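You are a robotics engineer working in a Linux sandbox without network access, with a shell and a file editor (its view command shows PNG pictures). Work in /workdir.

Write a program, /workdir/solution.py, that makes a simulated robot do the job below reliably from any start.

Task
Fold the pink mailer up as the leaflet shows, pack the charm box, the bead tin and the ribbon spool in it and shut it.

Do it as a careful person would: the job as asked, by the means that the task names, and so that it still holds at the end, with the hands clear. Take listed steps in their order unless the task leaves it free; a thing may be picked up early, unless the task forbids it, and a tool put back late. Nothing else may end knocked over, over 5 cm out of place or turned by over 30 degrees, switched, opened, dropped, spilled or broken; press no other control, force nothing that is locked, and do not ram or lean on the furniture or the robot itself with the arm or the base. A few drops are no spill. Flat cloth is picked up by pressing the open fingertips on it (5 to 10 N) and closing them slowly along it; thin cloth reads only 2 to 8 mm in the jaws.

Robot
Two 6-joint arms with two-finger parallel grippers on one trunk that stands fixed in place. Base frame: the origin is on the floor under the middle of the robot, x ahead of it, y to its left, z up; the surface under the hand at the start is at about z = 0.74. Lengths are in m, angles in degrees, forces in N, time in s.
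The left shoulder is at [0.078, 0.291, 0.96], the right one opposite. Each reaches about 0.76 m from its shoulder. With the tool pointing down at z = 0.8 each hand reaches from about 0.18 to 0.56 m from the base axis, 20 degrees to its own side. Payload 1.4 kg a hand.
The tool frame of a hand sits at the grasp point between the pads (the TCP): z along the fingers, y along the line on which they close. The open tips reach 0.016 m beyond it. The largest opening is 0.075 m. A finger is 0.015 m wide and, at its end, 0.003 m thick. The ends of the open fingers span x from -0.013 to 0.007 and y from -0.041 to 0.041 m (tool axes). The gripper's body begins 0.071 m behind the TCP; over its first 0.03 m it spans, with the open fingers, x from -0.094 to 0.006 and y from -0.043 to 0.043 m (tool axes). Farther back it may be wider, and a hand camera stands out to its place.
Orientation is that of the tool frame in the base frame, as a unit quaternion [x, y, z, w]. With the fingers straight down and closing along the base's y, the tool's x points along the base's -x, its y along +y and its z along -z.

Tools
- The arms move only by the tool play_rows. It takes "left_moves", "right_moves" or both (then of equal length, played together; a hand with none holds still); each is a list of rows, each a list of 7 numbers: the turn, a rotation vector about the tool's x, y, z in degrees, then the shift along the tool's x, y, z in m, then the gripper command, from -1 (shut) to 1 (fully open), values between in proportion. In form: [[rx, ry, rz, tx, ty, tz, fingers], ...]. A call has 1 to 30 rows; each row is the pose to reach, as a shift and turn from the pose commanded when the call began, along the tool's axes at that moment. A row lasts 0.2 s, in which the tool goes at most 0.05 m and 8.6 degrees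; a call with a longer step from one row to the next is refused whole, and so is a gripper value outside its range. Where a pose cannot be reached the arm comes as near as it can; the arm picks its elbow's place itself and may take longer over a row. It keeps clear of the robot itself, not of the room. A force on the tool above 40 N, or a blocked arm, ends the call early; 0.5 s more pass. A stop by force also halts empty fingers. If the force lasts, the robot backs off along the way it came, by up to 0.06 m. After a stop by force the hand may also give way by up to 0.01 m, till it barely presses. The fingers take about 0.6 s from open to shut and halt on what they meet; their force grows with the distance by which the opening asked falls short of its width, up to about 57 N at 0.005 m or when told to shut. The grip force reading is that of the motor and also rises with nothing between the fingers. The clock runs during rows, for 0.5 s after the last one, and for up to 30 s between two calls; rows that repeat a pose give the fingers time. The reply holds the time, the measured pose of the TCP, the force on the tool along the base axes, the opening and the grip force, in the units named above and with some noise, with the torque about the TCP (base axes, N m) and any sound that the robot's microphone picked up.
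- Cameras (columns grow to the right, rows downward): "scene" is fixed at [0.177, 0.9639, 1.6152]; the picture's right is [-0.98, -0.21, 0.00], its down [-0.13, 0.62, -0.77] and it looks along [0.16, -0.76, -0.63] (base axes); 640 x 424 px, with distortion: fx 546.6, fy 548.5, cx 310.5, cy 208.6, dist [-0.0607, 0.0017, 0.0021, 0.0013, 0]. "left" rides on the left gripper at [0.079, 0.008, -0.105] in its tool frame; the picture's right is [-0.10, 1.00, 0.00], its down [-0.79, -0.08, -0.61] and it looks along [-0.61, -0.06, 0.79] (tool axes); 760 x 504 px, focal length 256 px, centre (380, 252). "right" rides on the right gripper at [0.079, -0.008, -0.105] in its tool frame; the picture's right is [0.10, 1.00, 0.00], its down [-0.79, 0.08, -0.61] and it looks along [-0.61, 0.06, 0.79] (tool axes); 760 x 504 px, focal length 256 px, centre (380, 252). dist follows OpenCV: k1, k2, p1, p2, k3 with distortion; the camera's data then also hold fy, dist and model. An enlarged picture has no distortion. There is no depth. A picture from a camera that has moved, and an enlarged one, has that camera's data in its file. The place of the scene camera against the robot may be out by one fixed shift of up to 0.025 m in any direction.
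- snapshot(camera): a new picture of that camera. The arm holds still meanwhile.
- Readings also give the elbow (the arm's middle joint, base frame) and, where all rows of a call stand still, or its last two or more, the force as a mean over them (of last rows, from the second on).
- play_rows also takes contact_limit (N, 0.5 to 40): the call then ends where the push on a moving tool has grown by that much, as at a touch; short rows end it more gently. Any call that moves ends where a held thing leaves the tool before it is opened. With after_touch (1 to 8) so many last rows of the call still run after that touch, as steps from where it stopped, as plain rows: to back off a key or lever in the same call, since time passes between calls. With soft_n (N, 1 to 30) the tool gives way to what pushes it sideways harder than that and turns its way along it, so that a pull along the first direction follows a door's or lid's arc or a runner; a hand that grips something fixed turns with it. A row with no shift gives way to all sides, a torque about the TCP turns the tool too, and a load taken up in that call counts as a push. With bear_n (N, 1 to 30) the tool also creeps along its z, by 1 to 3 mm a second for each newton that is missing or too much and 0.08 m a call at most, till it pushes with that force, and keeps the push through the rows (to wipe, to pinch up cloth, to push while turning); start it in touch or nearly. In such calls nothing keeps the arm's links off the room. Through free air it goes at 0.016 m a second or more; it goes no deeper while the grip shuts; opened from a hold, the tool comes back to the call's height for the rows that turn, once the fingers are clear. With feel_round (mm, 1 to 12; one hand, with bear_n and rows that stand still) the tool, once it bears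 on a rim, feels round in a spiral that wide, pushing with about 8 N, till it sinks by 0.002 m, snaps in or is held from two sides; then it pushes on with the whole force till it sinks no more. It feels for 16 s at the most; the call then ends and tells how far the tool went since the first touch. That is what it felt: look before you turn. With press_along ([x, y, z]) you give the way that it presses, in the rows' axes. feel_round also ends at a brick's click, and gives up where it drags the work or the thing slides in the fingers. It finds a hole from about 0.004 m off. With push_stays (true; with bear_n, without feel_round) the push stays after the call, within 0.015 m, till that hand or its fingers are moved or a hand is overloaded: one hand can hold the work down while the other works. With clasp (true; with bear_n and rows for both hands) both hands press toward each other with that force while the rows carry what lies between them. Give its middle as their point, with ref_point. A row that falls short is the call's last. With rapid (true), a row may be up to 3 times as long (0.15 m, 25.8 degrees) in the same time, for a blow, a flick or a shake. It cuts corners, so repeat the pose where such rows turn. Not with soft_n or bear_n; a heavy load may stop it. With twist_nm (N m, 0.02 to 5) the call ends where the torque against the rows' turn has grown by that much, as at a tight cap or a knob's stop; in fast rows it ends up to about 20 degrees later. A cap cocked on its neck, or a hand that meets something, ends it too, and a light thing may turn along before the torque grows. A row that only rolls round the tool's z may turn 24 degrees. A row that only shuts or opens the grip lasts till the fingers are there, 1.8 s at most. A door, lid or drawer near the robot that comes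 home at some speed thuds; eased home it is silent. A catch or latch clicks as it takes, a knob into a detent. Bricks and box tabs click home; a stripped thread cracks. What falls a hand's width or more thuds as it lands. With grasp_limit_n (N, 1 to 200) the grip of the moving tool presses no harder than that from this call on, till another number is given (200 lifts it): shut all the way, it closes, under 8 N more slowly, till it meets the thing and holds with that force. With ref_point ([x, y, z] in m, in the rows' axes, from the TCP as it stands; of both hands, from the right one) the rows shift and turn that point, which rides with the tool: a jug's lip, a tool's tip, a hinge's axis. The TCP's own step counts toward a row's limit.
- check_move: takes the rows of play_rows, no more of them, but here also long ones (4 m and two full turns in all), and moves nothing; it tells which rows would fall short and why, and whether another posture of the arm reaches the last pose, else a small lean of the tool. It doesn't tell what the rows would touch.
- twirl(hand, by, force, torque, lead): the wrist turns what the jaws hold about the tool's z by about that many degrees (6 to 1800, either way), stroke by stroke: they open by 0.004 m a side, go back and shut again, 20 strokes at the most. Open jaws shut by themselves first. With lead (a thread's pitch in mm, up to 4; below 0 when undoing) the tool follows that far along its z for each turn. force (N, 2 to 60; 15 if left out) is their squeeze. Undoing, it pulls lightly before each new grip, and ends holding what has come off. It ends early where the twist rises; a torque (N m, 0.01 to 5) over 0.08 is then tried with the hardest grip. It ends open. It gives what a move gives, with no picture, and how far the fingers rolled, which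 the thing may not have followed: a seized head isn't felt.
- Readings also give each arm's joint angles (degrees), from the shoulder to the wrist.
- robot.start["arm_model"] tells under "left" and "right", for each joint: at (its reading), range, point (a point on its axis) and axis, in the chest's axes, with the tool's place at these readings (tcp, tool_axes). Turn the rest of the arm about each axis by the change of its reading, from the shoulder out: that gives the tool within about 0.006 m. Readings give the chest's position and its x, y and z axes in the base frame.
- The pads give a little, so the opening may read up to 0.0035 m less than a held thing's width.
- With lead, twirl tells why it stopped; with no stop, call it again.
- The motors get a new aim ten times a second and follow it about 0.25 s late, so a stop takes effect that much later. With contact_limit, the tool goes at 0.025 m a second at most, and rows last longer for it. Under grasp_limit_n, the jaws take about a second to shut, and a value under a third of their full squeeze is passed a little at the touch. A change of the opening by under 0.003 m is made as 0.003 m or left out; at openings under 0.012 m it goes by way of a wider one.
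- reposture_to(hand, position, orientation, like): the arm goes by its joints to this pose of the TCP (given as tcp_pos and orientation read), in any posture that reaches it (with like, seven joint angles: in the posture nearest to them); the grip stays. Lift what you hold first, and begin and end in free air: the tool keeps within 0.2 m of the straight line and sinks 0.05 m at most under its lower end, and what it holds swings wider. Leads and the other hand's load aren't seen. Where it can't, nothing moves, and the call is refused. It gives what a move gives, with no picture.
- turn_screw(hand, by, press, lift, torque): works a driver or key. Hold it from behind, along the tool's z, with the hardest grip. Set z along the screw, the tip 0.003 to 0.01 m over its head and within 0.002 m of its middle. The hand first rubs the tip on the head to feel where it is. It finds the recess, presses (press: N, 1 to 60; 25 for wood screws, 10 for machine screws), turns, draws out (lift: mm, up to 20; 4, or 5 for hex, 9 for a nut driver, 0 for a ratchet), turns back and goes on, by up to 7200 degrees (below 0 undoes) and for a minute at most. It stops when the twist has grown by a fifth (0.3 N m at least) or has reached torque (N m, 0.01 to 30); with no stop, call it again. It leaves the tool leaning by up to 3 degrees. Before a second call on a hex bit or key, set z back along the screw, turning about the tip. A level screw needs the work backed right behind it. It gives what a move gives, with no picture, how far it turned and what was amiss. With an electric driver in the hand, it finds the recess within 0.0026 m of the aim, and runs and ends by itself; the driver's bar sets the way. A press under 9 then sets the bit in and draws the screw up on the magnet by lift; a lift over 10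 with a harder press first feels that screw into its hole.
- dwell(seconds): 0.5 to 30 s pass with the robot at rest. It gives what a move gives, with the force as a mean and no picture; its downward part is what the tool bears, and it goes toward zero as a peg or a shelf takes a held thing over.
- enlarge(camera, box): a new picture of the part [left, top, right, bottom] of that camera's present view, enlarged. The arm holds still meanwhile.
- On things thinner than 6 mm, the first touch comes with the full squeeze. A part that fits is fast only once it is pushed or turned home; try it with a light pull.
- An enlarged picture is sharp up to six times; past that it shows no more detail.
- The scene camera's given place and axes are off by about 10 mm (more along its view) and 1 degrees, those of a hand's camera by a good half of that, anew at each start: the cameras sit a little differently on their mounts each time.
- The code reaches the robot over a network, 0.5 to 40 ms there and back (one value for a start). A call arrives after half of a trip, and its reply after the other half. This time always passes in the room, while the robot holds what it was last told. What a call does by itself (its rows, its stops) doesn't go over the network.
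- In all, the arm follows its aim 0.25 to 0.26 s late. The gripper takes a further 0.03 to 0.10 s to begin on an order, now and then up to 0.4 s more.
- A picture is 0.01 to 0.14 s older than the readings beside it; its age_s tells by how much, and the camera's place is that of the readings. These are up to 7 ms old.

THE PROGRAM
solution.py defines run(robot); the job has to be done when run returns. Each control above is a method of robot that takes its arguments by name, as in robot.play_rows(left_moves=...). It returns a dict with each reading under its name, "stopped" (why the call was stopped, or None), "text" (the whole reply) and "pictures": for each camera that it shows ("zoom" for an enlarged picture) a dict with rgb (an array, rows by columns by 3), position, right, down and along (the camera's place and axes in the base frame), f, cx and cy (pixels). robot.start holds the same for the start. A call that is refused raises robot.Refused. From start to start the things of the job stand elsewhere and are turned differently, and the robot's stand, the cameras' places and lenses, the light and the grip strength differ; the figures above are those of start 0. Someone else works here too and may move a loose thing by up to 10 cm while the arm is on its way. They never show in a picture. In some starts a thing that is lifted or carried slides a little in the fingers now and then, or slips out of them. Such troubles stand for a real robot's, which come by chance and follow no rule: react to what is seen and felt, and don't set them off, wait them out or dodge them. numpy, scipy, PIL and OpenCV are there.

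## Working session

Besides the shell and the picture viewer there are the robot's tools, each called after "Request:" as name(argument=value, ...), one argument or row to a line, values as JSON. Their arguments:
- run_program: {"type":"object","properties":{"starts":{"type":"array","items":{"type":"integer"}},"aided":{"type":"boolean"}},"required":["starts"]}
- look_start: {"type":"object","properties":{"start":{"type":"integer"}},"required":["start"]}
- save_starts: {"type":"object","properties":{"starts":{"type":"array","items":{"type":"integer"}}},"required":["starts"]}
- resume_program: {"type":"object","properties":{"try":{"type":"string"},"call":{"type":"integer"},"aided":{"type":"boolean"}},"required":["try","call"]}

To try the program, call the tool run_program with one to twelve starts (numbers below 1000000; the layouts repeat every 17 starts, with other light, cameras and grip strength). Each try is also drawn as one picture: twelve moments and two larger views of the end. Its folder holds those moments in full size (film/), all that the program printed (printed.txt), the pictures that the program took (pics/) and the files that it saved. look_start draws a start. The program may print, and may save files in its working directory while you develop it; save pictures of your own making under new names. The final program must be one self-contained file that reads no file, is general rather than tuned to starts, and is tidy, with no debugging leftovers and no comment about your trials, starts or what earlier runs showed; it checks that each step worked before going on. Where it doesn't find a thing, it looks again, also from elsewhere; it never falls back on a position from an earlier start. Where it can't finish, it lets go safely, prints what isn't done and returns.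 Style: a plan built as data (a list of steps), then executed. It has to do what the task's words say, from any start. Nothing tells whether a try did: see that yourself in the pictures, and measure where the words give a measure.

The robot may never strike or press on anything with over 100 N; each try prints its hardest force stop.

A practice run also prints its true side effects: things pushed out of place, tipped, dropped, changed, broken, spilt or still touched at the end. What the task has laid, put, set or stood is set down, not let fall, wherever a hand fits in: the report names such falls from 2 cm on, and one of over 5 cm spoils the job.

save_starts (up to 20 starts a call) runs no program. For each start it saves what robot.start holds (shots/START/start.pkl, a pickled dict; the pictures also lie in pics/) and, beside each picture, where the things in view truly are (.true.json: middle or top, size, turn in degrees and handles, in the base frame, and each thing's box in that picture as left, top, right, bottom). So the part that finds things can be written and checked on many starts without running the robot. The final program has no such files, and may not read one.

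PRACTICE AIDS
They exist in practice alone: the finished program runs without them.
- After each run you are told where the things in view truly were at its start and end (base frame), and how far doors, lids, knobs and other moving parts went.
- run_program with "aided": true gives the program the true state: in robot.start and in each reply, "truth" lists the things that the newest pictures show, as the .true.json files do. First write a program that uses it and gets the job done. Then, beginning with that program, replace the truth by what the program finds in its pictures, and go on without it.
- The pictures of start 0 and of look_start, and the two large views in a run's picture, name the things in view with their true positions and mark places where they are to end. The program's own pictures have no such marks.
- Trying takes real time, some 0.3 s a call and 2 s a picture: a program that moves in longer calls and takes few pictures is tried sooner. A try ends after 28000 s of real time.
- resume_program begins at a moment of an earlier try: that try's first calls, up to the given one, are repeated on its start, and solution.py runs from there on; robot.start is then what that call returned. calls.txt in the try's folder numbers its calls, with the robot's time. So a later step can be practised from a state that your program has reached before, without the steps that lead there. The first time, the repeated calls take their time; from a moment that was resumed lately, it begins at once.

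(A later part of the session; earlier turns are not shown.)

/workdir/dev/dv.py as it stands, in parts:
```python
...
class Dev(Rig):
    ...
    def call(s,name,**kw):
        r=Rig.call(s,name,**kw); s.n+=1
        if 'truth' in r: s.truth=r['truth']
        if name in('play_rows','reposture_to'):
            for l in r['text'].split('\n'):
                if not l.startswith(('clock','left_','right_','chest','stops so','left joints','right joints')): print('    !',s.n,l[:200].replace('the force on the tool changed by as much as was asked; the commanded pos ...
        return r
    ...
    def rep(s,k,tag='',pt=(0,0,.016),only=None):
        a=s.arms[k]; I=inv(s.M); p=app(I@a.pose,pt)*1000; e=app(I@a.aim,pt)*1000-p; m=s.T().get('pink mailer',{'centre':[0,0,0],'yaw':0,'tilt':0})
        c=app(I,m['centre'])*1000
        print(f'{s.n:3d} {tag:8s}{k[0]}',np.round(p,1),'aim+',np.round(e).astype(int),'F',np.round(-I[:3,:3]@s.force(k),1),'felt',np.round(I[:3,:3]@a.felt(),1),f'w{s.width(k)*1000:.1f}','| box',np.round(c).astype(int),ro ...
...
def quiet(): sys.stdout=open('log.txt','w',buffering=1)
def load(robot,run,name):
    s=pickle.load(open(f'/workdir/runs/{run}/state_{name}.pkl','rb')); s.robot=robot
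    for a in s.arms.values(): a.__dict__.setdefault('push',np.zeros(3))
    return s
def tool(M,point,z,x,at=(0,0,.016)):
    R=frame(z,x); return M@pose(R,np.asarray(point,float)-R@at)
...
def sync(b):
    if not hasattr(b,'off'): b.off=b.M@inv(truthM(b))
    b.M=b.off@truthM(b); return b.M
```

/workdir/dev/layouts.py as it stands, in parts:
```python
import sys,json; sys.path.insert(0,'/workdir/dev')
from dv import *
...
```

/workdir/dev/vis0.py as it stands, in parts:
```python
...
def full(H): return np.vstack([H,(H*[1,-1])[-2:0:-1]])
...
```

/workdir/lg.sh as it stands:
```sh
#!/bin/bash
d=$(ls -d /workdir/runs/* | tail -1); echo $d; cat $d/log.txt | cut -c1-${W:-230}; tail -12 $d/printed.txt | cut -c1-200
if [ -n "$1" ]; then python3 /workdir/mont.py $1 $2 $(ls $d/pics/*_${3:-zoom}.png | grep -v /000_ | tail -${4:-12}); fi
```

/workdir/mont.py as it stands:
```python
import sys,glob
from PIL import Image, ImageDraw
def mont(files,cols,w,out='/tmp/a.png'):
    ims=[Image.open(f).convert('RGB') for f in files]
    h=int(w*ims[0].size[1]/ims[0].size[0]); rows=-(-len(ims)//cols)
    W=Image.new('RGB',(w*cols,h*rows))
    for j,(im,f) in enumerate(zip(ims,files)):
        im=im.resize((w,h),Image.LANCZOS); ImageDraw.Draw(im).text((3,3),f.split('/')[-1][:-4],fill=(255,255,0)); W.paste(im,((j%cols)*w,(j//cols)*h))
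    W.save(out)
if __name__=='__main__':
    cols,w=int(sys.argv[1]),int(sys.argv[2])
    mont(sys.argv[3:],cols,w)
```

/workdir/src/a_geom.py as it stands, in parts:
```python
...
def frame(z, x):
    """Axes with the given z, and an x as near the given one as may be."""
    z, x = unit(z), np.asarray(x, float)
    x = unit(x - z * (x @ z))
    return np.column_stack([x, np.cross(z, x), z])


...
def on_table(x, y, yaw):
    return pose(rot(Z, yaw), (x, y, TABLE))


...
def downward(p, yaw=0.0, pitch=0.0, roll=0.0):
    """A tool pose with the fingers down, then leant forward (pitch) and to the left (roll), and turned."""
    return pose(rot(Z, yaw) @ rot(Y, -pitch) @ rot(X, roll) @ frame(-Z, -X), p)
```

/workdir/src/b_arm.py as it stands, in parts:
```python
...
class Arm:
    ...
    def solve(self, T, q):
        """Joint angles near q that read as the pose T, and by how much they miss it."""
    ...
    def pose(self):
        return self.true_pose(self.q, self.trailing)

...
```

```bash
cd /workdir; ./lg.sh
```

```text
/workdir/runs/021_start3
 82 down    r [ -86.1 -148.9   -0.3] aim+ [2 1 0] F [ 0.8  0.6 -5. ] felt [ 0.   0.  -0.9] w39.8 | box [5 4 1] 1 0 
 84 slid    r [ -86.3 -146.6   -0.2] aim+ [2 4 0] F [ 0.9  3.7 -5.6] felt [-0.1  3.1 -3.1] w39.5 | box [5 4 1] 1 0 
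 86 at edge r [ -86.2 -142.7   -0.5] aim+ [ 2 -4  0] F [-0.5  2.8 -5.8] felt [ 0.   4.2 -2.3] w40.3 | box [5 4 1] 1 0 
 88 a5      r [ -87.3 -142.1    3. ] aim+ [ 3 -4  2] F [-0.1  2.9  0.8] felt [0.1 4.1 0.5] w40.3 | box [5 4 1] 1 0 RFE=3
 90 a10     r [ -87.1 -142.4    8.7] aim+ [ 3 -3  1] F [-0.7  3.3  0.8] felt [ 0.1  4.2 -1. ] w40.3 | box [5 4 1] 1 0 RFE=9
 92 a15     r [ -87.1 -141.1   14.8] aim+ [ 3 -4  0] F [ 1.   5.2 -0.3] felt [ 0.2  4.2 -1.3] w40.6 | box [5 4 1] 1 0 RFE=16
 94 a20     r [ -86.9 -139.9   18.8] aim+ [ 3 -3  1] F [0.4 4.  0. ] felt [-0.   4.3 -1.2] w40.3 | box [5 4 1] 1 0 RFE=20
 96 a25     r [ -87.  -137.9   23.3] aim+ [ 3 -3  1] F [-0.4  4.1  0. ] felt [ 0.1  4.3 -1.8] w40.3 | box [5 4 1] 1 0 RFE=25
 98 a30     r [ -87.2 -136.    27.3] aim+ [ 3 -3  1] F [ 1.6  3.8 -1.3] felt [ 0.   4.3 -2.1] w40.3 | box [5 4 1] 1 0 RFE=30
100 a35     r [ -86.8 -132.9   32.1] aim+ [ 3 -4  0] F [ 0.5  4.1 -1.7] felt [ 0.1  4.  -1.8] w40.3 | box [5 4 1] 1 0 RFE=36
102 a40     r [ -87.1 -129.8   35.8] aim+ [ 3 -4  1] F [ 0.4  4.8 -1.3] felt [ 0.1  3.8 -1.9] w40.3 | box [5 4 1] 1 0 RFE=41
104 a45     r [ -86.9 -126.8   39.3] aim+ [ 3 -3  1] F [-0.9  4.3 -0.6] felt [ 0.1  3.7 -2.8] w40.3 | box [5 4 1] 1 0 RFE=46
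106 a50     r [ -86.7 -122.5   43.4] aim+ [ 3 -4  0] F [ 0.2  2.  -1.1] felt [ 0.1  3.4 -3.5] w40.3 | box [5 4 1] 1 0 RFE=52
108 off     r [ -85.3 -136.7   57.6] aim+ [ 1 -1  0] F [ 0.1 -0.   0.2] felt [-0.  -0.2  0.6] w40.0 | box [5 4 1] 1 0 RFE=22
109 3s      r [ -84.9 -137.6   57.6] aim+ [ 1 -1  0] F [-0.  -0.3  0.6] felt [-0.   0.   0.2] w40.0 | box [5 4 1] 1 0 RFE=22
== saved ear at call 109
113 under   r [ -83.1 -145.3    0.1] aim+ [-1 15  3] F [ 1.3  4.8 -1.7] felt [ 0.   5.2 -4.7] w0.0 | box [5 4 1] 1 0 RFE=11
115 a50     r [ -85.1 -115.7   30.7] aim+ [ 1 -2 -2] F [-1.   1.1 -0.5] felt [-0.3  1.5 -0.1] w0.0 | box [6 6 1] 0 0 RFE=59
117 back    r [ -82.  -133.1    1.6] aim+ [-2  3  1] F [ 0.6  0.3 -0.9] felt [-0.2  1.1 -0.7] w0.0 | box [6 6 1] 0 0 RFE=30
119 a70     r [ -85.4 -102.6   37.4] aim+ [ 1 -4 -1] F [-0.8  1.5  1.6] felt [-0.2  1.2 -0.3] w0.0 | box [6 6 1] 0 0 RFE=76
121 back    r [ -83.3 -128.5   13. ] aim+ [-1  1  1] F [-0.  -1.  -0.5] felt [0.1 0.3 0.2] w0.0 | box [6 6 1] 0 0 RFE=40
123 a90     r [-86.7 -90.8  40. ] aim+ [ 3 -2  0] F [-0.3  1.5  0.3] felt [-0.1  1.6 -0.6] w0.0 | box [6 6 1] 0 0 RFE=93
125 back    r [ -83.5 -120.4   25.2] aim+ [-1  0  1] F [ 1.3 -1.2 -0.9] felt [-0.1 -0.1  0.7] w0.0 | box [6 6 1] 0 0 RFE=54
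127 a110    r [-85.6 -77.4  37.9] aim+ [ 2 -2  1] F [-0.4  1.6 -0.4] felt [-0.2  1.3 -0.6] w0.0 | box [6 6 1] 0 0 RFE=112
129 back    r [ -84.5 -109.3   33.4] aim+ [0 0 2] F [ 0.6 -0.5 -0.2] felt [-0.1  0.1  0.3] w0.0 | box [6 6 1] 0 0 RFE=68
131 a130    r [-85.1 -67.7  31.9] aim+ [1 1 1] F [ 0.4  0.7 -0.3] felt [-0.2  1.5 -0.7] w0.0 | box [6 6 1] 0 0 RFE=128
133 back    r [-84.  -96.4  38.6] aim+ [0 0 1] F [ 1.2  0.  -0.9] felt [-0.  -0.4  1.3] w0.0 | box [6 6 1] 0 0 RFE=86
134 20s     r [-83.3 -97.1  38.4] aim+ [-1  1  1] F [ 0.7 -0.3 -0.2] felt [-0.2  0.2  0.4] w0.0 | box [6 6 1] 0 0 RFE=85
```

```bash
cd /workdir; cat > solution.py <<'EOF'
import sys; sys.path.insert(0,'/workdir/dev')
from dv import *
def run(robot):
    quiet(); b=load(robot,'021_start3','ear'); M=sync(b); R=b.M[:3,:3]
    at=(0,-0.003,0.016)
    F=lambda v,h,t:tool(b.M,(-0.084,v,h),(0,sin(t),-cos(t)),(-1,0,0),at)
    b.go('right',[F(-0.17,0.02,10),F(-0.16,0.003,40)],opening=0)
    B=lambda a,r=0.04,t=40:F(-0.09-r*cos(a)-0.003*sin(a),max(0.003,r*sin(a)-0.003*cos(a)),t)
    b.go('right',B(15,0.05)); last=15
    def go(a,back,wait=0,tag=''):
        nonlocal last
        b.go('right',[B(x) for x in np.arange(last,a+1,5)],step=0.02,linger=1); b.rep('right',f'a{a}',at)
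        if wait: b.call('dwell',seconds=wait); b.rep('right',f'{wait}s',at)
        b.go('right',[B(x) for x in np.arange(a,back-1,-5)],step=0.03); b.rep('right','back',at); last=back
        b.call('dwell',seconds=2); b.rep('right','  2s',at)
    go(100,30); go(100,30); go(100,30); go(100,30,25); b.call('dwell',seconds=30); b.rep('right','30s',at); go(130,50); go(160,60); go(175,70)
    b.call('dwell',seconds=30); b.rep('right','30s',at)
    # unfold
    b.go('right',[B(70,0.08),B(110,0.08),B(150,0.07,0),B(150,0.04,0)])
    for a in (90,70,50,30,15):
        b.go('right',[B(x,0.04,0) for x in np.arange(150,a-1,-5)]); b.rep('right',f'un{a}',at)
        b.go('right',[B(x,0.04,0) for x in np.arange(a,151,5)]); b.rep('right',f'back',at)
EOF
```

```text
(no output)
```

Request:
resume_program(
  try="021_start3",
  call=109,
  aided=true,
)

```text
start 3: the program ran to its end; ended at 332 s after 64 calls; force stops 0; side effects: order box is still touched; picture: runs/022_start3/film.png
truly, at the start (base frame, m): pink mailer middle [0.344, -0.135, 0.741], turned -83.0 degrees; charm box middle [0.335, 0.172, 0.752], turned -99.0 degrees; pink mailer inside top [0.348, -0.134, 0.743], turned -83.0 degrees; bead tin middle [0.422, 0.152, 0.752], turned -113.0 degrees; ribbon spool middle [0.51, 0.132, 0.752], turned -88.0 degrees; pink mailer front wall middle [0.255, -0.146, 0.741], turned to 0.0 degrees (shut 90.0, open 0.0); order tray middle [0.422, 0.152, 0.744], turned -103.0 degrees; pink mailer left outer wall middle [0.329, -0.01, 0.741], turned to -0.0 degrees (shut 90.0, open 0.0); pink mailer left front ear middle [0.242, -0.03, 0.741], turned to -0.0 degrees (shut 90.0, open 0.0); pink mailer back wall middle [0.434, -0.123, 0.741],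 turned to -0.0 degrees (shut 90.0, open 0.0); pink mailer left inner wall middle [0.321, 0.058, 0.741], turned to 0.0 degrees (shut 90.0, open 0.0); pink mailer right outer wall middle [0.36, -0.259, 0.741], turned to -0.0 degrees (shut 90.0, open 0.0); pink mailer right front ear middle [0.27, -0.261, 0.741], turned to -0.0 degrees (shut 90.0, open 0.0); pink mailer left wall top middle [0.325, 0.024, 0.741], turned to 0.0 degrees (shut 90.0, open 0.0); pink mailer left back ear middle [0.419, -0.008, 0.741], turned to 0.0 degrees (shut 90.0, open 0.0); pink mailer right back ear middle [0.447, -0.239, 0.741], turned to 0.0 degrees (shut 90.0, open 0.0)
truly, at the end (base frame, m): pink mailer middle [0.374, -0.149, 0.741], turned -82.0 degrees; charm box middle [0.335, 0.172, 0.752], turned -99.0 degrees; pink mailer inside top [0.378, -0.148, 0.743], turned -82.0 degrees; bead tin middle [0.422, 0.152, 0.752], turned -113.0 degrees; ribbon spool middle [0.51, 0.132, 0.752], turned -88.0 degrees; pink mailer back wall middle [0.464, -0.137, 0.741], turned to 0.0 degrees (shut 90.0, open 0.0); pink mailer right front ear middle [0.301, -0.27, 0.757], turned to 37.2 degrees (shut 90.0, open 0.0); pink mailer front wall middle [0.285, -0.161, 0.741], turned to -0.0 degrees (shut 90.0, open 0.0); pink mailer right outer wall middle [0.391, -0.273, 0.741], turned to 0.0 degrees (shut 90.0, open 0.0); pink mailer left back ear middle [0.447, -0.022, 0.742], turned to 0.0 degrees (shut 90.0, open 0.0); pink mailer left outer wall middle [0.357, -0.025, 0.741], turned to 0.0 degrees (shut 90.0, open 0.0); pink mailer right back ear middle [0.478, -0.252, 0.742], turned to 0.0 degrees (shut 90.0, open 0.0); pink mailer right wall top middle [0.395, -0.307, 0.742], turned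 to 0.0 degrees (shut 90.0, open 0.0); pink mailer lid middle [0.552, -0.125, 0.741], turned to -0.0 degrees (shut 90.0, open 0.0); pink mailer left wall top middle [0.353, 0.01, 0.742], turned to -0.0 degrees (shut 90.0, open 0.0); pink mailer right inner wall middle [0.4, -0.341, 0.742], turned to -0.0 degrees (shut 90.0, open 0.0)
truly, parts that move: pink mailer front wall turns from 90 (shut) to 0 (open) degrees: 0 at the start, 0 to 0.4 on the way, -0 at the end; pink mailer left outer wall turns from 90 (shut) to 0 (open) degrees: -0 at the start, -0 to -0 on the way, 0 at the end; pink mailer left front ear turns from 90 (shut) to 0 (open) degrees: -0 at the start, -0 to -0 on the way, -0 at the end; pink mailer back wall turns from 90 (shut) to 0 (open) degrees: -0 at the start, -0 to -0 on the way, 0 at the end; pink mailer left inner wall turns from 90 (shut) to 0 (open) degrees: 0 at the start, 0 to 0 on the way, 0 at the end; pink mailer right outer wall turns from 90 (shut) to 0 (open) degrees: -0 at the start, -0 to -0 on the way, 0 at the end; pink mailer right front ear turns from 90 (shut) to 0 (open) degrees: -0 at the start, -0 to 172 on the way, 37.2 at the end; pink mailer left wall top turns from 90 (shut) to 0 (open) degrees: 0 at the start, 0 to 0 on the way, -0 at the end
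```

```bash
cd /workdir; ./lg.sh | sed 's/aim+.*felt/felt/; s/| box.*\] [-0-9]* [0-9]*//'
```

```text
/workdir/runs/022_start3
115 a100    r [-84.4 -91.6  36.5] felt [-0.1  2.  -0.7] w0.0  RFE=96
117 back    r [ -81.2 -127.5   17.3] felt [-0.   0.5 -0.5] w0.0  RFE=48
118   2s    r [ -81.1 -127.5   17.3] felt [-0.   0.5 -0.5] w0.0  RFE=48
120 a100    r [-83.6 -89.8  37.1] felt [-0.1  0.6  0.6] w0.0  RFE=98
122 back    r [ -82.3 -126.6   16.3] felt [-0.1  0.2  0. ] w0.0  RFE=52
123   2s    r [ -82.3 -127.1   16.1] felt [-0.1  0.3 -0. ] w0.0  RFE=51
125 a100    r [-84.  -90.5  37.5] felt [-0.2  1.6 -0.7] w0.0  RFE=97
127 back    r [ -83.  -126.    15.8] felt [-0.   0.   0.1] w0.0  RFE=53
128   2s    r [ -82.9 -126.1   15.8] felt [-0.   0.1 -0. ] w0.0  RFE=53
130 a100    r [-83.8 -89.5  36.9] felt [0.  0.5 0.8] w0.0  RFE=99
131 25s     r [-84.5 -88.6  37.2] felt [ 0.  -0.1  1.3] w0.0  RFE=100
133 back    r [ -83.7 -125.5   16.3] felt [-0.  -0.1  0.2] w0.0  RFE=58
134   2s    r [ -83.6 -125.6   16.2] felt [-0.  -0.   0.1] w0.0  RFE=58
135 30s     r [ -82.7 -126.8   15.9] felt [-0.2  0.6 -0.6] w0.0  RFE=58
137 a130    r [-83.7 -70.9  31.8] felt [ 0.1  1.6 -0.8] w0.0  RFE=127
139 back    r [ -83.4 -117.    27.8] felt [ 0.2 -1.   1.4] w0.0  RFE=67
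140   2s    r [ -83.3 -117.1   27.8] felt [ 0.2 -0.9  1.3] w0.0  RFE=67
142 a160    r [-83.5 -55.3  15.7] felt [-0.3 -0.   0.7] w0.0  RFE=159
144 back    r [ -83.9 -112.6   32.4] felt [ 0.   0.5 -0.5] w0.0  RFE=84
145   2s    r [ -83.8 -112.7   32.4] felt [-0.1  0.6 -0.7] w0.0  RFE=84
147 a175    r [-83.7 -52.    7.1] felt [-0.3  0.9 -0.9] w0.0  RFE=172
149 back    r [ -84.4 -106.4   35.1] felt [-0.2  0.2  0.2] w0.0  RFE=94
150   2s    r [ -84.2 -106.5   35.1] felt [-0.2  0.2  0.1] w0.0  RFE=94
151 30s     r [ -83.3 -107.3   34.6] felt [-0.4  0.6 -0.1] w0.0  RFE=94
155 un90    r [-84.9 -94.2  39.3] felt [0.  0.4 0.6] w0.0  RFE=83
157 back    r [-84.2 -59.8  21.2] felt [-0.1  0.3  1.1] w0.0  RFE=82
159 un70    r [ -84.9 -107.5   36. ] felt [-0.1  0.4  2. ] w0.0  RFE=63
161 back    r [-81.  -58.6  21.8] felt [-0.3  0.3  0.4] w0.0  RFE=74
163 un50    r [ -85.3 -118.6   26.4] felt [0.1 0.3 2.2] w0.0  RFE=41
165 back    r [-80.6 -59.7  21.7] felt [-0.5  0.5 -0.8] w0.0  RFE=71
167 un30    r [ -84.5 -126.7   15.9] felt [-0.   0.3  2. ] w0.0  RFE=21
169 back    r [-81.1 -58.3  20.7] felt [-0.3  0.1  1.1] w0.0  RFE=52
171 un15    r [ -84.4 -130.1    6.8] felt [0.  0.4 1. ] w0.0  RFE=6
173 back    r [-80.3 -58.7  22.2] felt [-0.4  0.3 -0.3] w0.0  RFE=37
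```

```bash
cd /workdir; cat > src/c_box.py <<'EOF'
# ---------------------------------------------------------------- the mailer
# Its axes: origin on the table under the middle of its floor, x from the front wall to the lid, y to the left.

CARD = 0.003
SIGN = {"left": 1, "right": -1}


def mirrored(half):
    return half + [(x, -y) for x, y in half[::-1]]


def make_panels():
    """For each panel: its parent, its crease, and its corners in the flat blank, counter-clockwise."""
    table = [("floor", None, (0, 0), (1, 0), mirrored([(59, 93.3), (-59, 93.3)])),
             ("front wall", "floor", (-59, 0), (-1, 0), mirrored([(-59, 90), (-120.8, 90)])),
             ("back wall", "floor", (59, 0), (1, 0), mirrored([(121.5, 90), (59, 90)])),
             ("lid", "back wall", (122.2, 0), (1, 0), mirrored([(234, 82.3), (122.2, 82.3)])),
             ("tuck flap", "lid", (234, 0), (1, 0), mirrored([(291, 56.8), (286, 69), (272.2, 76.7), (234, 76.7)]))]
    ear = [(61.4, 90), (118.7, 90), (116.8, 118.5), (103, 143.4), (65.4, 143.4)]
    for side, s in SIGN.items():
        for name, parent, crease, corners in (
                ("front ear", "front wall", (-90, 90), [(-x, y) for x, y in ear[::-1]]),
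                ("back ear", "back wall", (90, 90), ear),
                ("outer wall", "floor", (0, 93.3), [(-59.8, 93.3), (59.8, 93.3), (59.8, 156.3), (-59.8, 156.3)]),
                ("wall top", side + " outer wall", (0, 156.3), [(-56, 156.3), (56, 156.3), (56, 163.3), (-56, 163.3)]),
                ("inner wall", side + " wall top", (0, 163.3), [(-55.6, 163.3), (55.6, 163.3), (52.8, 222.3), (-52.8, 222.3)]),
                ("lid wing", "lid", (175, 82.3), [(122.5, 82.3), (227.6, 82.3), (209.4, 134.7), (171.4, 134.7), (153.2, 123.5),
                                                  (137.6, 110.4), (127.2, 96.8)])):
            table.append((f"{side} {name}", parent, (crease[0], s * crease[1]), (0, s), [(x, s * y) for x, y in corners[::s]]))
    return {name: Panel(parent, crease, out, corners) for name, parent, crease, out, corners in table}


class Panel:
    """Its own axes: origin in the middle of its crease, x away from the crease, z out of its inner face."""

    def __init__(self, parent, crease, out, corners):
        self.parent = parent
        self.flat = pose(frame(Z, (*out, 0)), (*np.divide(crease, 1000), CARD / 2))
        self.corners = app(inv(self.flat), np.c_[np.divide(corners, 1000), np.full(len(corners), CARD / 2)])


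PANELS = make_panels()


def fold(angles):
    """The pose of each panel in the mailer's axes, with the creases at these angles (0 where none is given)."""
    poses, moved = {}, {None: np.eye(4)}
    for name, panel in PANELS.items():
        poses[name] = moved[panel.parent] @ panel.flat @ pose(rot(Y, -angles.get(name, 0.0)))
        moved[name] = poses[name] @ inv(panel.flat)
    return poses


EOF
sed -i '/^# The mailer.s axes: origin/d; /^CARD = 0.003/d' src/d_blank.py
cat > dev/plan.py <<'EOF'
import sys; sys.path.insert(0,'/workdir/dev')
from dv import *
ABB={'FW':'front wall','BW':'back wall','LID':'lid','TF':'tuck flap'}
for s in SIDES:
    for n in ('front ear','back ear','outer wall','wall top','inner wall','lid wing'): ABB[(s[0]+''.join(w[0] for w in n.split())).upper()]=s+' '+n
def ang(**k): return {ABB[a]:v for a,v in k.items()}
def hand_cloud(w=0.0,side='right'):
    P=[]
    zs=[16,12,8,2,-4,-10,-18,-26,-34,-42,-52,-60,-68]
    for z in zs:
        x0=np.interp(-z,[-16,8,42,52,68],[-7,-27,-62,-96,-96]); t=np.interp(-z,[-16,8,42,52,68],[3.3,7,24,27,29])
        for x in np.linspace(x0,7,max(2,int((7-x0)/12)+2)):
            for s in(1,-1):
                P.append((x,s*(t+w*500),z,0))
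                if w>0.01 or x in(x0,7): P.append((x,s*w*500,z,0))
    for x in np.linspace(-85,-4,6):
        for y in np.linspace(-33,33,5):
            if x in(-85,-4) or abs(y)==33: P.append((x,y,-80,11))
    P+=[(-44,0,z,30) for z in(-110,-135,-160,-180)]+[(-84,0,-100,16)]+[(x,0,-123,7) for x in range(-10,70,12)]+[(84,8*SIGN[side],-118,20)]
    P=np.array(P,float)/1000
    return P[:,:3],P[:,3]
def ik(side,T):
    """vectorised; returns room (deg), q-ish, extra spheres"""
    R=T[:,:3,:3]; W=T[:,:3,3]+R@np.array([-.044,0,-.167]); b=np.array([.06,.3*SIGN[side],.96])
    d=W-b; r=np.hypot(d[:,0],d[:,1]); e=np.c_[d[:,:2]/r[:,None],0*r]; n=np.cross(Z,e); z=R[:,:,2]
    zr=(z*e).sum(1); zn=(z*n).sum(1); pitch=np.degrees(np.arctan2(-z[:,2],zr)); j5=np.degrees(np.arcsin(np.clip(zn,-1,1)))
    d4=e*cos(pitch)[:,None]-Z*sin(pitch)[:,None]; a5=-e*sin(pitch)[:,None]-Z*cos(pitch)[:,None]
    j6=np.degrees(np.arctan2((np.cross(a5,R[:,:,0])*z).sum(1),(a5*R[:,:,0]).sum(1)))
    pr=r-.02-.0737*cos(pitch); pz=d[:,2]+.0737*sin(pitch); D=np.hypot(pr,pz); L1,L2=.264,.2522
    c=(D*D-L1*L1-L2*L2)/(2*L1*L2); bend=np.degrees(np.arccos(np.clip(c,-1,1)))
    up=np.degrees(np.arctan2(pz,pr)+np.arctan2(L2*sin(bend),L1+L2*cos(bend))); j2=90-up; j3=bend+13.7; j4=pitch-j2-(j3-90)
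    room=np.min([88-abs(j4),75-abs(j5),118-abs(j6),j3-35,175-j3,118-j2],axis=0); room[c>1]=-30
    J4=W-.0737*d4; El=b+e*(.02+L1*cos(up))[:,None]+Z*(L1*sin(up))[:,None]
    ex=np.stack([W-a5*.04,W-a5*.062,J4,J4*.8+El*.2,J4*.6+El*.4,J4*.4+El*.6,J4*.2+El*.8,El],1)
    return room,np.c_[j2,j3,j4,j5,j6],ex
EXR=np.array([.03,.03,.042,.035,.035,.035,.035,.045])
def panel_dist(P,poses,names=None):
    out={}
    for n,T in poses.items():
        if names is not None and n not in names: continue
        L=(P-T[:3,3].astype(np.float32))@T[:3,:3].astype(np.float32); C=PANELS[n].corners[:,:2]; E=np.roll(C,-1,0)-C
        N=np.c_[E[:,1],-E[:,0]]/np.linalg.norm(E,axis=1)[:,None]
        d2=(L[...,:2]@N.T.astype(np.float32)-(N*C).sum(1).astype(np.float32)).max(-1)
        out[n]=np.hypot(np.maximum(d2,0),L[...,2])-CARD/2
    return out
def body(side,T,w,M):
    """points (box frame) and radii of hands at box-frame poses T"""
    P,r=hand_cloud(w,side); room,q,ex=ik(side,M@T)
    pts=np.concatenate([np.einsum('nij,pj->npi',T[:,:3,:3],P)+T[:,None,:3,3],app(inv(M),ex)],1)
    far=np.r_[np.minimum(np.linalg.norm(P-(0,w/2,.016),axis=1),np.linalg.norm(P-(0,-w/2,.016),axis=1)),np.full(len(EXR),.2)]
    return pts.astype(np.float32),np.r_[r,EXR],far,room,q
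def gaps(side,T,w,M,angles,other=None,skip=(),near=0.012):
    """clearances (m) per obstacle, as dict of (N,P) arrays"""
    pts,r,far,room,q=body(side,T,w,M)
    g={n:d-r for n,d in panel_dist(pts,fold(angles)).items() if n not in skip}
    g['table']=pts[...,2]-r
    Wd=app(M,pts); g['plate']=np.hypot(np.maximum(Wd[...,0]-.175,0),np.maximum(np.maximum(.775-Wd[...,2],Wd[...,2]-.86),0))-r
    if other is not None:
        from scipy.spatial import cKDTree
        op,orr,_,_,_=body(other[0],other[1][None],other[2],M); op=op[0]
        sm=orr==0; d=cKDTree(op[sm]).query(pts,distance_upper_bound=.1)[0]
        big=(np.linalg.norm(pts[:,:,None]-op[~sm],axis=-1)-orr[~sm]).min(-1)
        g['other']=np.minimum(d,big)-r-.018
    return g,far,room,q
def show(tag,side,T,w,Ms,angles,other=None,skip=()):
    res={};rooms=[]
    for M in Ms:
        g,far,room,q=gaps(side,T[None],w,M,angles,other,skip); rooms.append(room[0])
        for n,d in g.items():
            d=np.where(far>0.02,d[0],1); i=d.argmin()
            if d[i]<res.get(n,(1,))[0]: res[n]=(d[i],far[i])
    inv_={v:k for k,v in ABB.items()}
    low=' '.join(f'{inv_.get(n,n)}:{d*1000:.0f}@{f*1000:.0f}' for n,(d,f) in sorted(res.items(),key=lambda x:x[1]) if d<0.016)
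    print(f'{tag:9s}z{np.round(T[:3,2],2)} x{np.round(T[:3,0],2)} room',np.round(rooms).astype(int),'q',np.round(q[0]).astype(int),low)
def grid(step=12):
    Rs=[]
    for t in np.arange(0,97,step):
        for a in np.arange(0,360,360/max(1,round(360*sin(min(t,90))/step))):
            z=np.array([sin(t)*cos(a),sin(t)*sin(a),-cos(t)]); R0=rot(np.cross(-Z,z)+1e-9,t)@frame(-Z,-X)
            Rs+=[R0@rot(Z,s) for s in np.arange(0,360,15)]
    return np.array(Rs)
GRID=grid()
def at_tip(R,p,at=(0,0,.016)):
    T=np.tile(np.eye(4),(len(R),1,1)); T[:,:3,:3]=R; T[:,:3,3]=p-R@np.array(at); return T
def cost(side,T,w,Ms,angles_list,other=None,skip=(),want=.016,slope=.3):
    c=np.zeros(len(T))
    for M in Ms: c+=np.maximum(14-ik(side,M@T)[0],0)**2*1.0
    ok=np.nonzero(c<300)[0]; c[c>=300]=1e5
    for i in range(0,len(ok),300):
        j=ok[i:i+300]; worst=np.zeros(len(j))
        for k,A in enumerate(angles_list):
            g,far,_,_=gaps(side,T[j],w,Ms[0],A,other if k==0 else None,skip)
            need=np.minimum(want,slope*far-.003)
            for n,d in g.items():
                v=np.maximum(need-d,0)*1000; worst=np.maximum(worst,v.max(1)**2+0.15*(v**2).sum(1))
        c[j]+=worst
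    return c
def sweep(side,frames,Ms,w=0.0,other=None,smooth=0.01,extra=None,**kw):
    """frames: list of (tag, tip, angles, skip). DP over orientations."""
    C=[]
    for tag,p,A,skip in frames:
        c=cost(side,at_tip(GRID,p),w,Ms,A if isinstance(A,list) else [A],other,skip,**kw)
        if extra: c=c+extra(tag,GRID)
        C.append(c)
    keep=[np.argsort(c)[:500] for c in C]; tot=C[0][keep[0]]; back=[]
    for k in range(1,len(C)):
        tr=np.einsum('aij,bij->ab',GRID[keep[k]],GRID[keep[k-1]]); d=np.degrees(np.arccos(np.clip((tr-1)/2,-1,1)))
        m=tot[None]+smooth*d**2; back.append(m.argmin(1)); tot=m.min(1)+C[k][keep[k]]
    i=tot.argmin(); idx=[i]
    for bk in back[::-1]: i=bk[i]; idx.append(i)
    Rs=[GRID[keep[k][i]] for k,i in enumerate(idx[::-1])]; out=[]
    for (tag,p,A,skip),R in zip(frames,Rs):
        T=at_tip(R[None],p)[0]; out.append(T); show(tag,side,T,w,Ms,A[-1] if isinstance(A,list) else A,other,skip)
    return out
def on(panel,A,x,y,off=0.0065):
    return app(fold(A)[ABB[panel]],(x,y,-off))
def TT(p,z,x,at=(0,0,.016)): return tool(np.eye(4),p,z,x,at)
MS=[on_table(.37,-.15,0),on_table(.38,-.24,0)]
if __name__=='__main__':
    st=pickle.load(open('/workdir/shots/3/start.pkl','rb')); U=np.random.default_rng(0).uniform
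    for s in SIDES:
        a=Arm(st,s)
        for _ in range(3):
            T=downward(U((.3,-.1,.78),(.45,.1,.9)),*U(-40,40,3)); br=np.degrees(np.arctan2(*(T[:2,3]-a.points[0,:2])[::-1]))
            print(s,a.solve(T,np.array([br*a.axes[0,2],30,100,50,90,0]))[0].round()[1:],ik(s,T[None])[1][0].round())
    print(len(GRID),len(hand_cloud()[0]))
EOF
python3 dev/plan.py
```

```text
left [ 56.  73.  39. 129.  21.] [ 56.  73.  39.  39. -21.]
left [ 15. 136. -16.  94.  58.] [ 15. 136. -16.   4. -58.]
left [ 50.  61.  44. 104.  21.] [ 50.  61.  44.  14. -21.]
right [ 31. 112.  21.  99.  70.] [ 31. 112.  21.  -9.  70.]
right [34. 79. 53. 77. -3.] [34. 79. 53. 13. -3.]
right [ 62.  54.  69. 105.  25.] [ 62.  54.  69. -15.  25.]
4176 237
```

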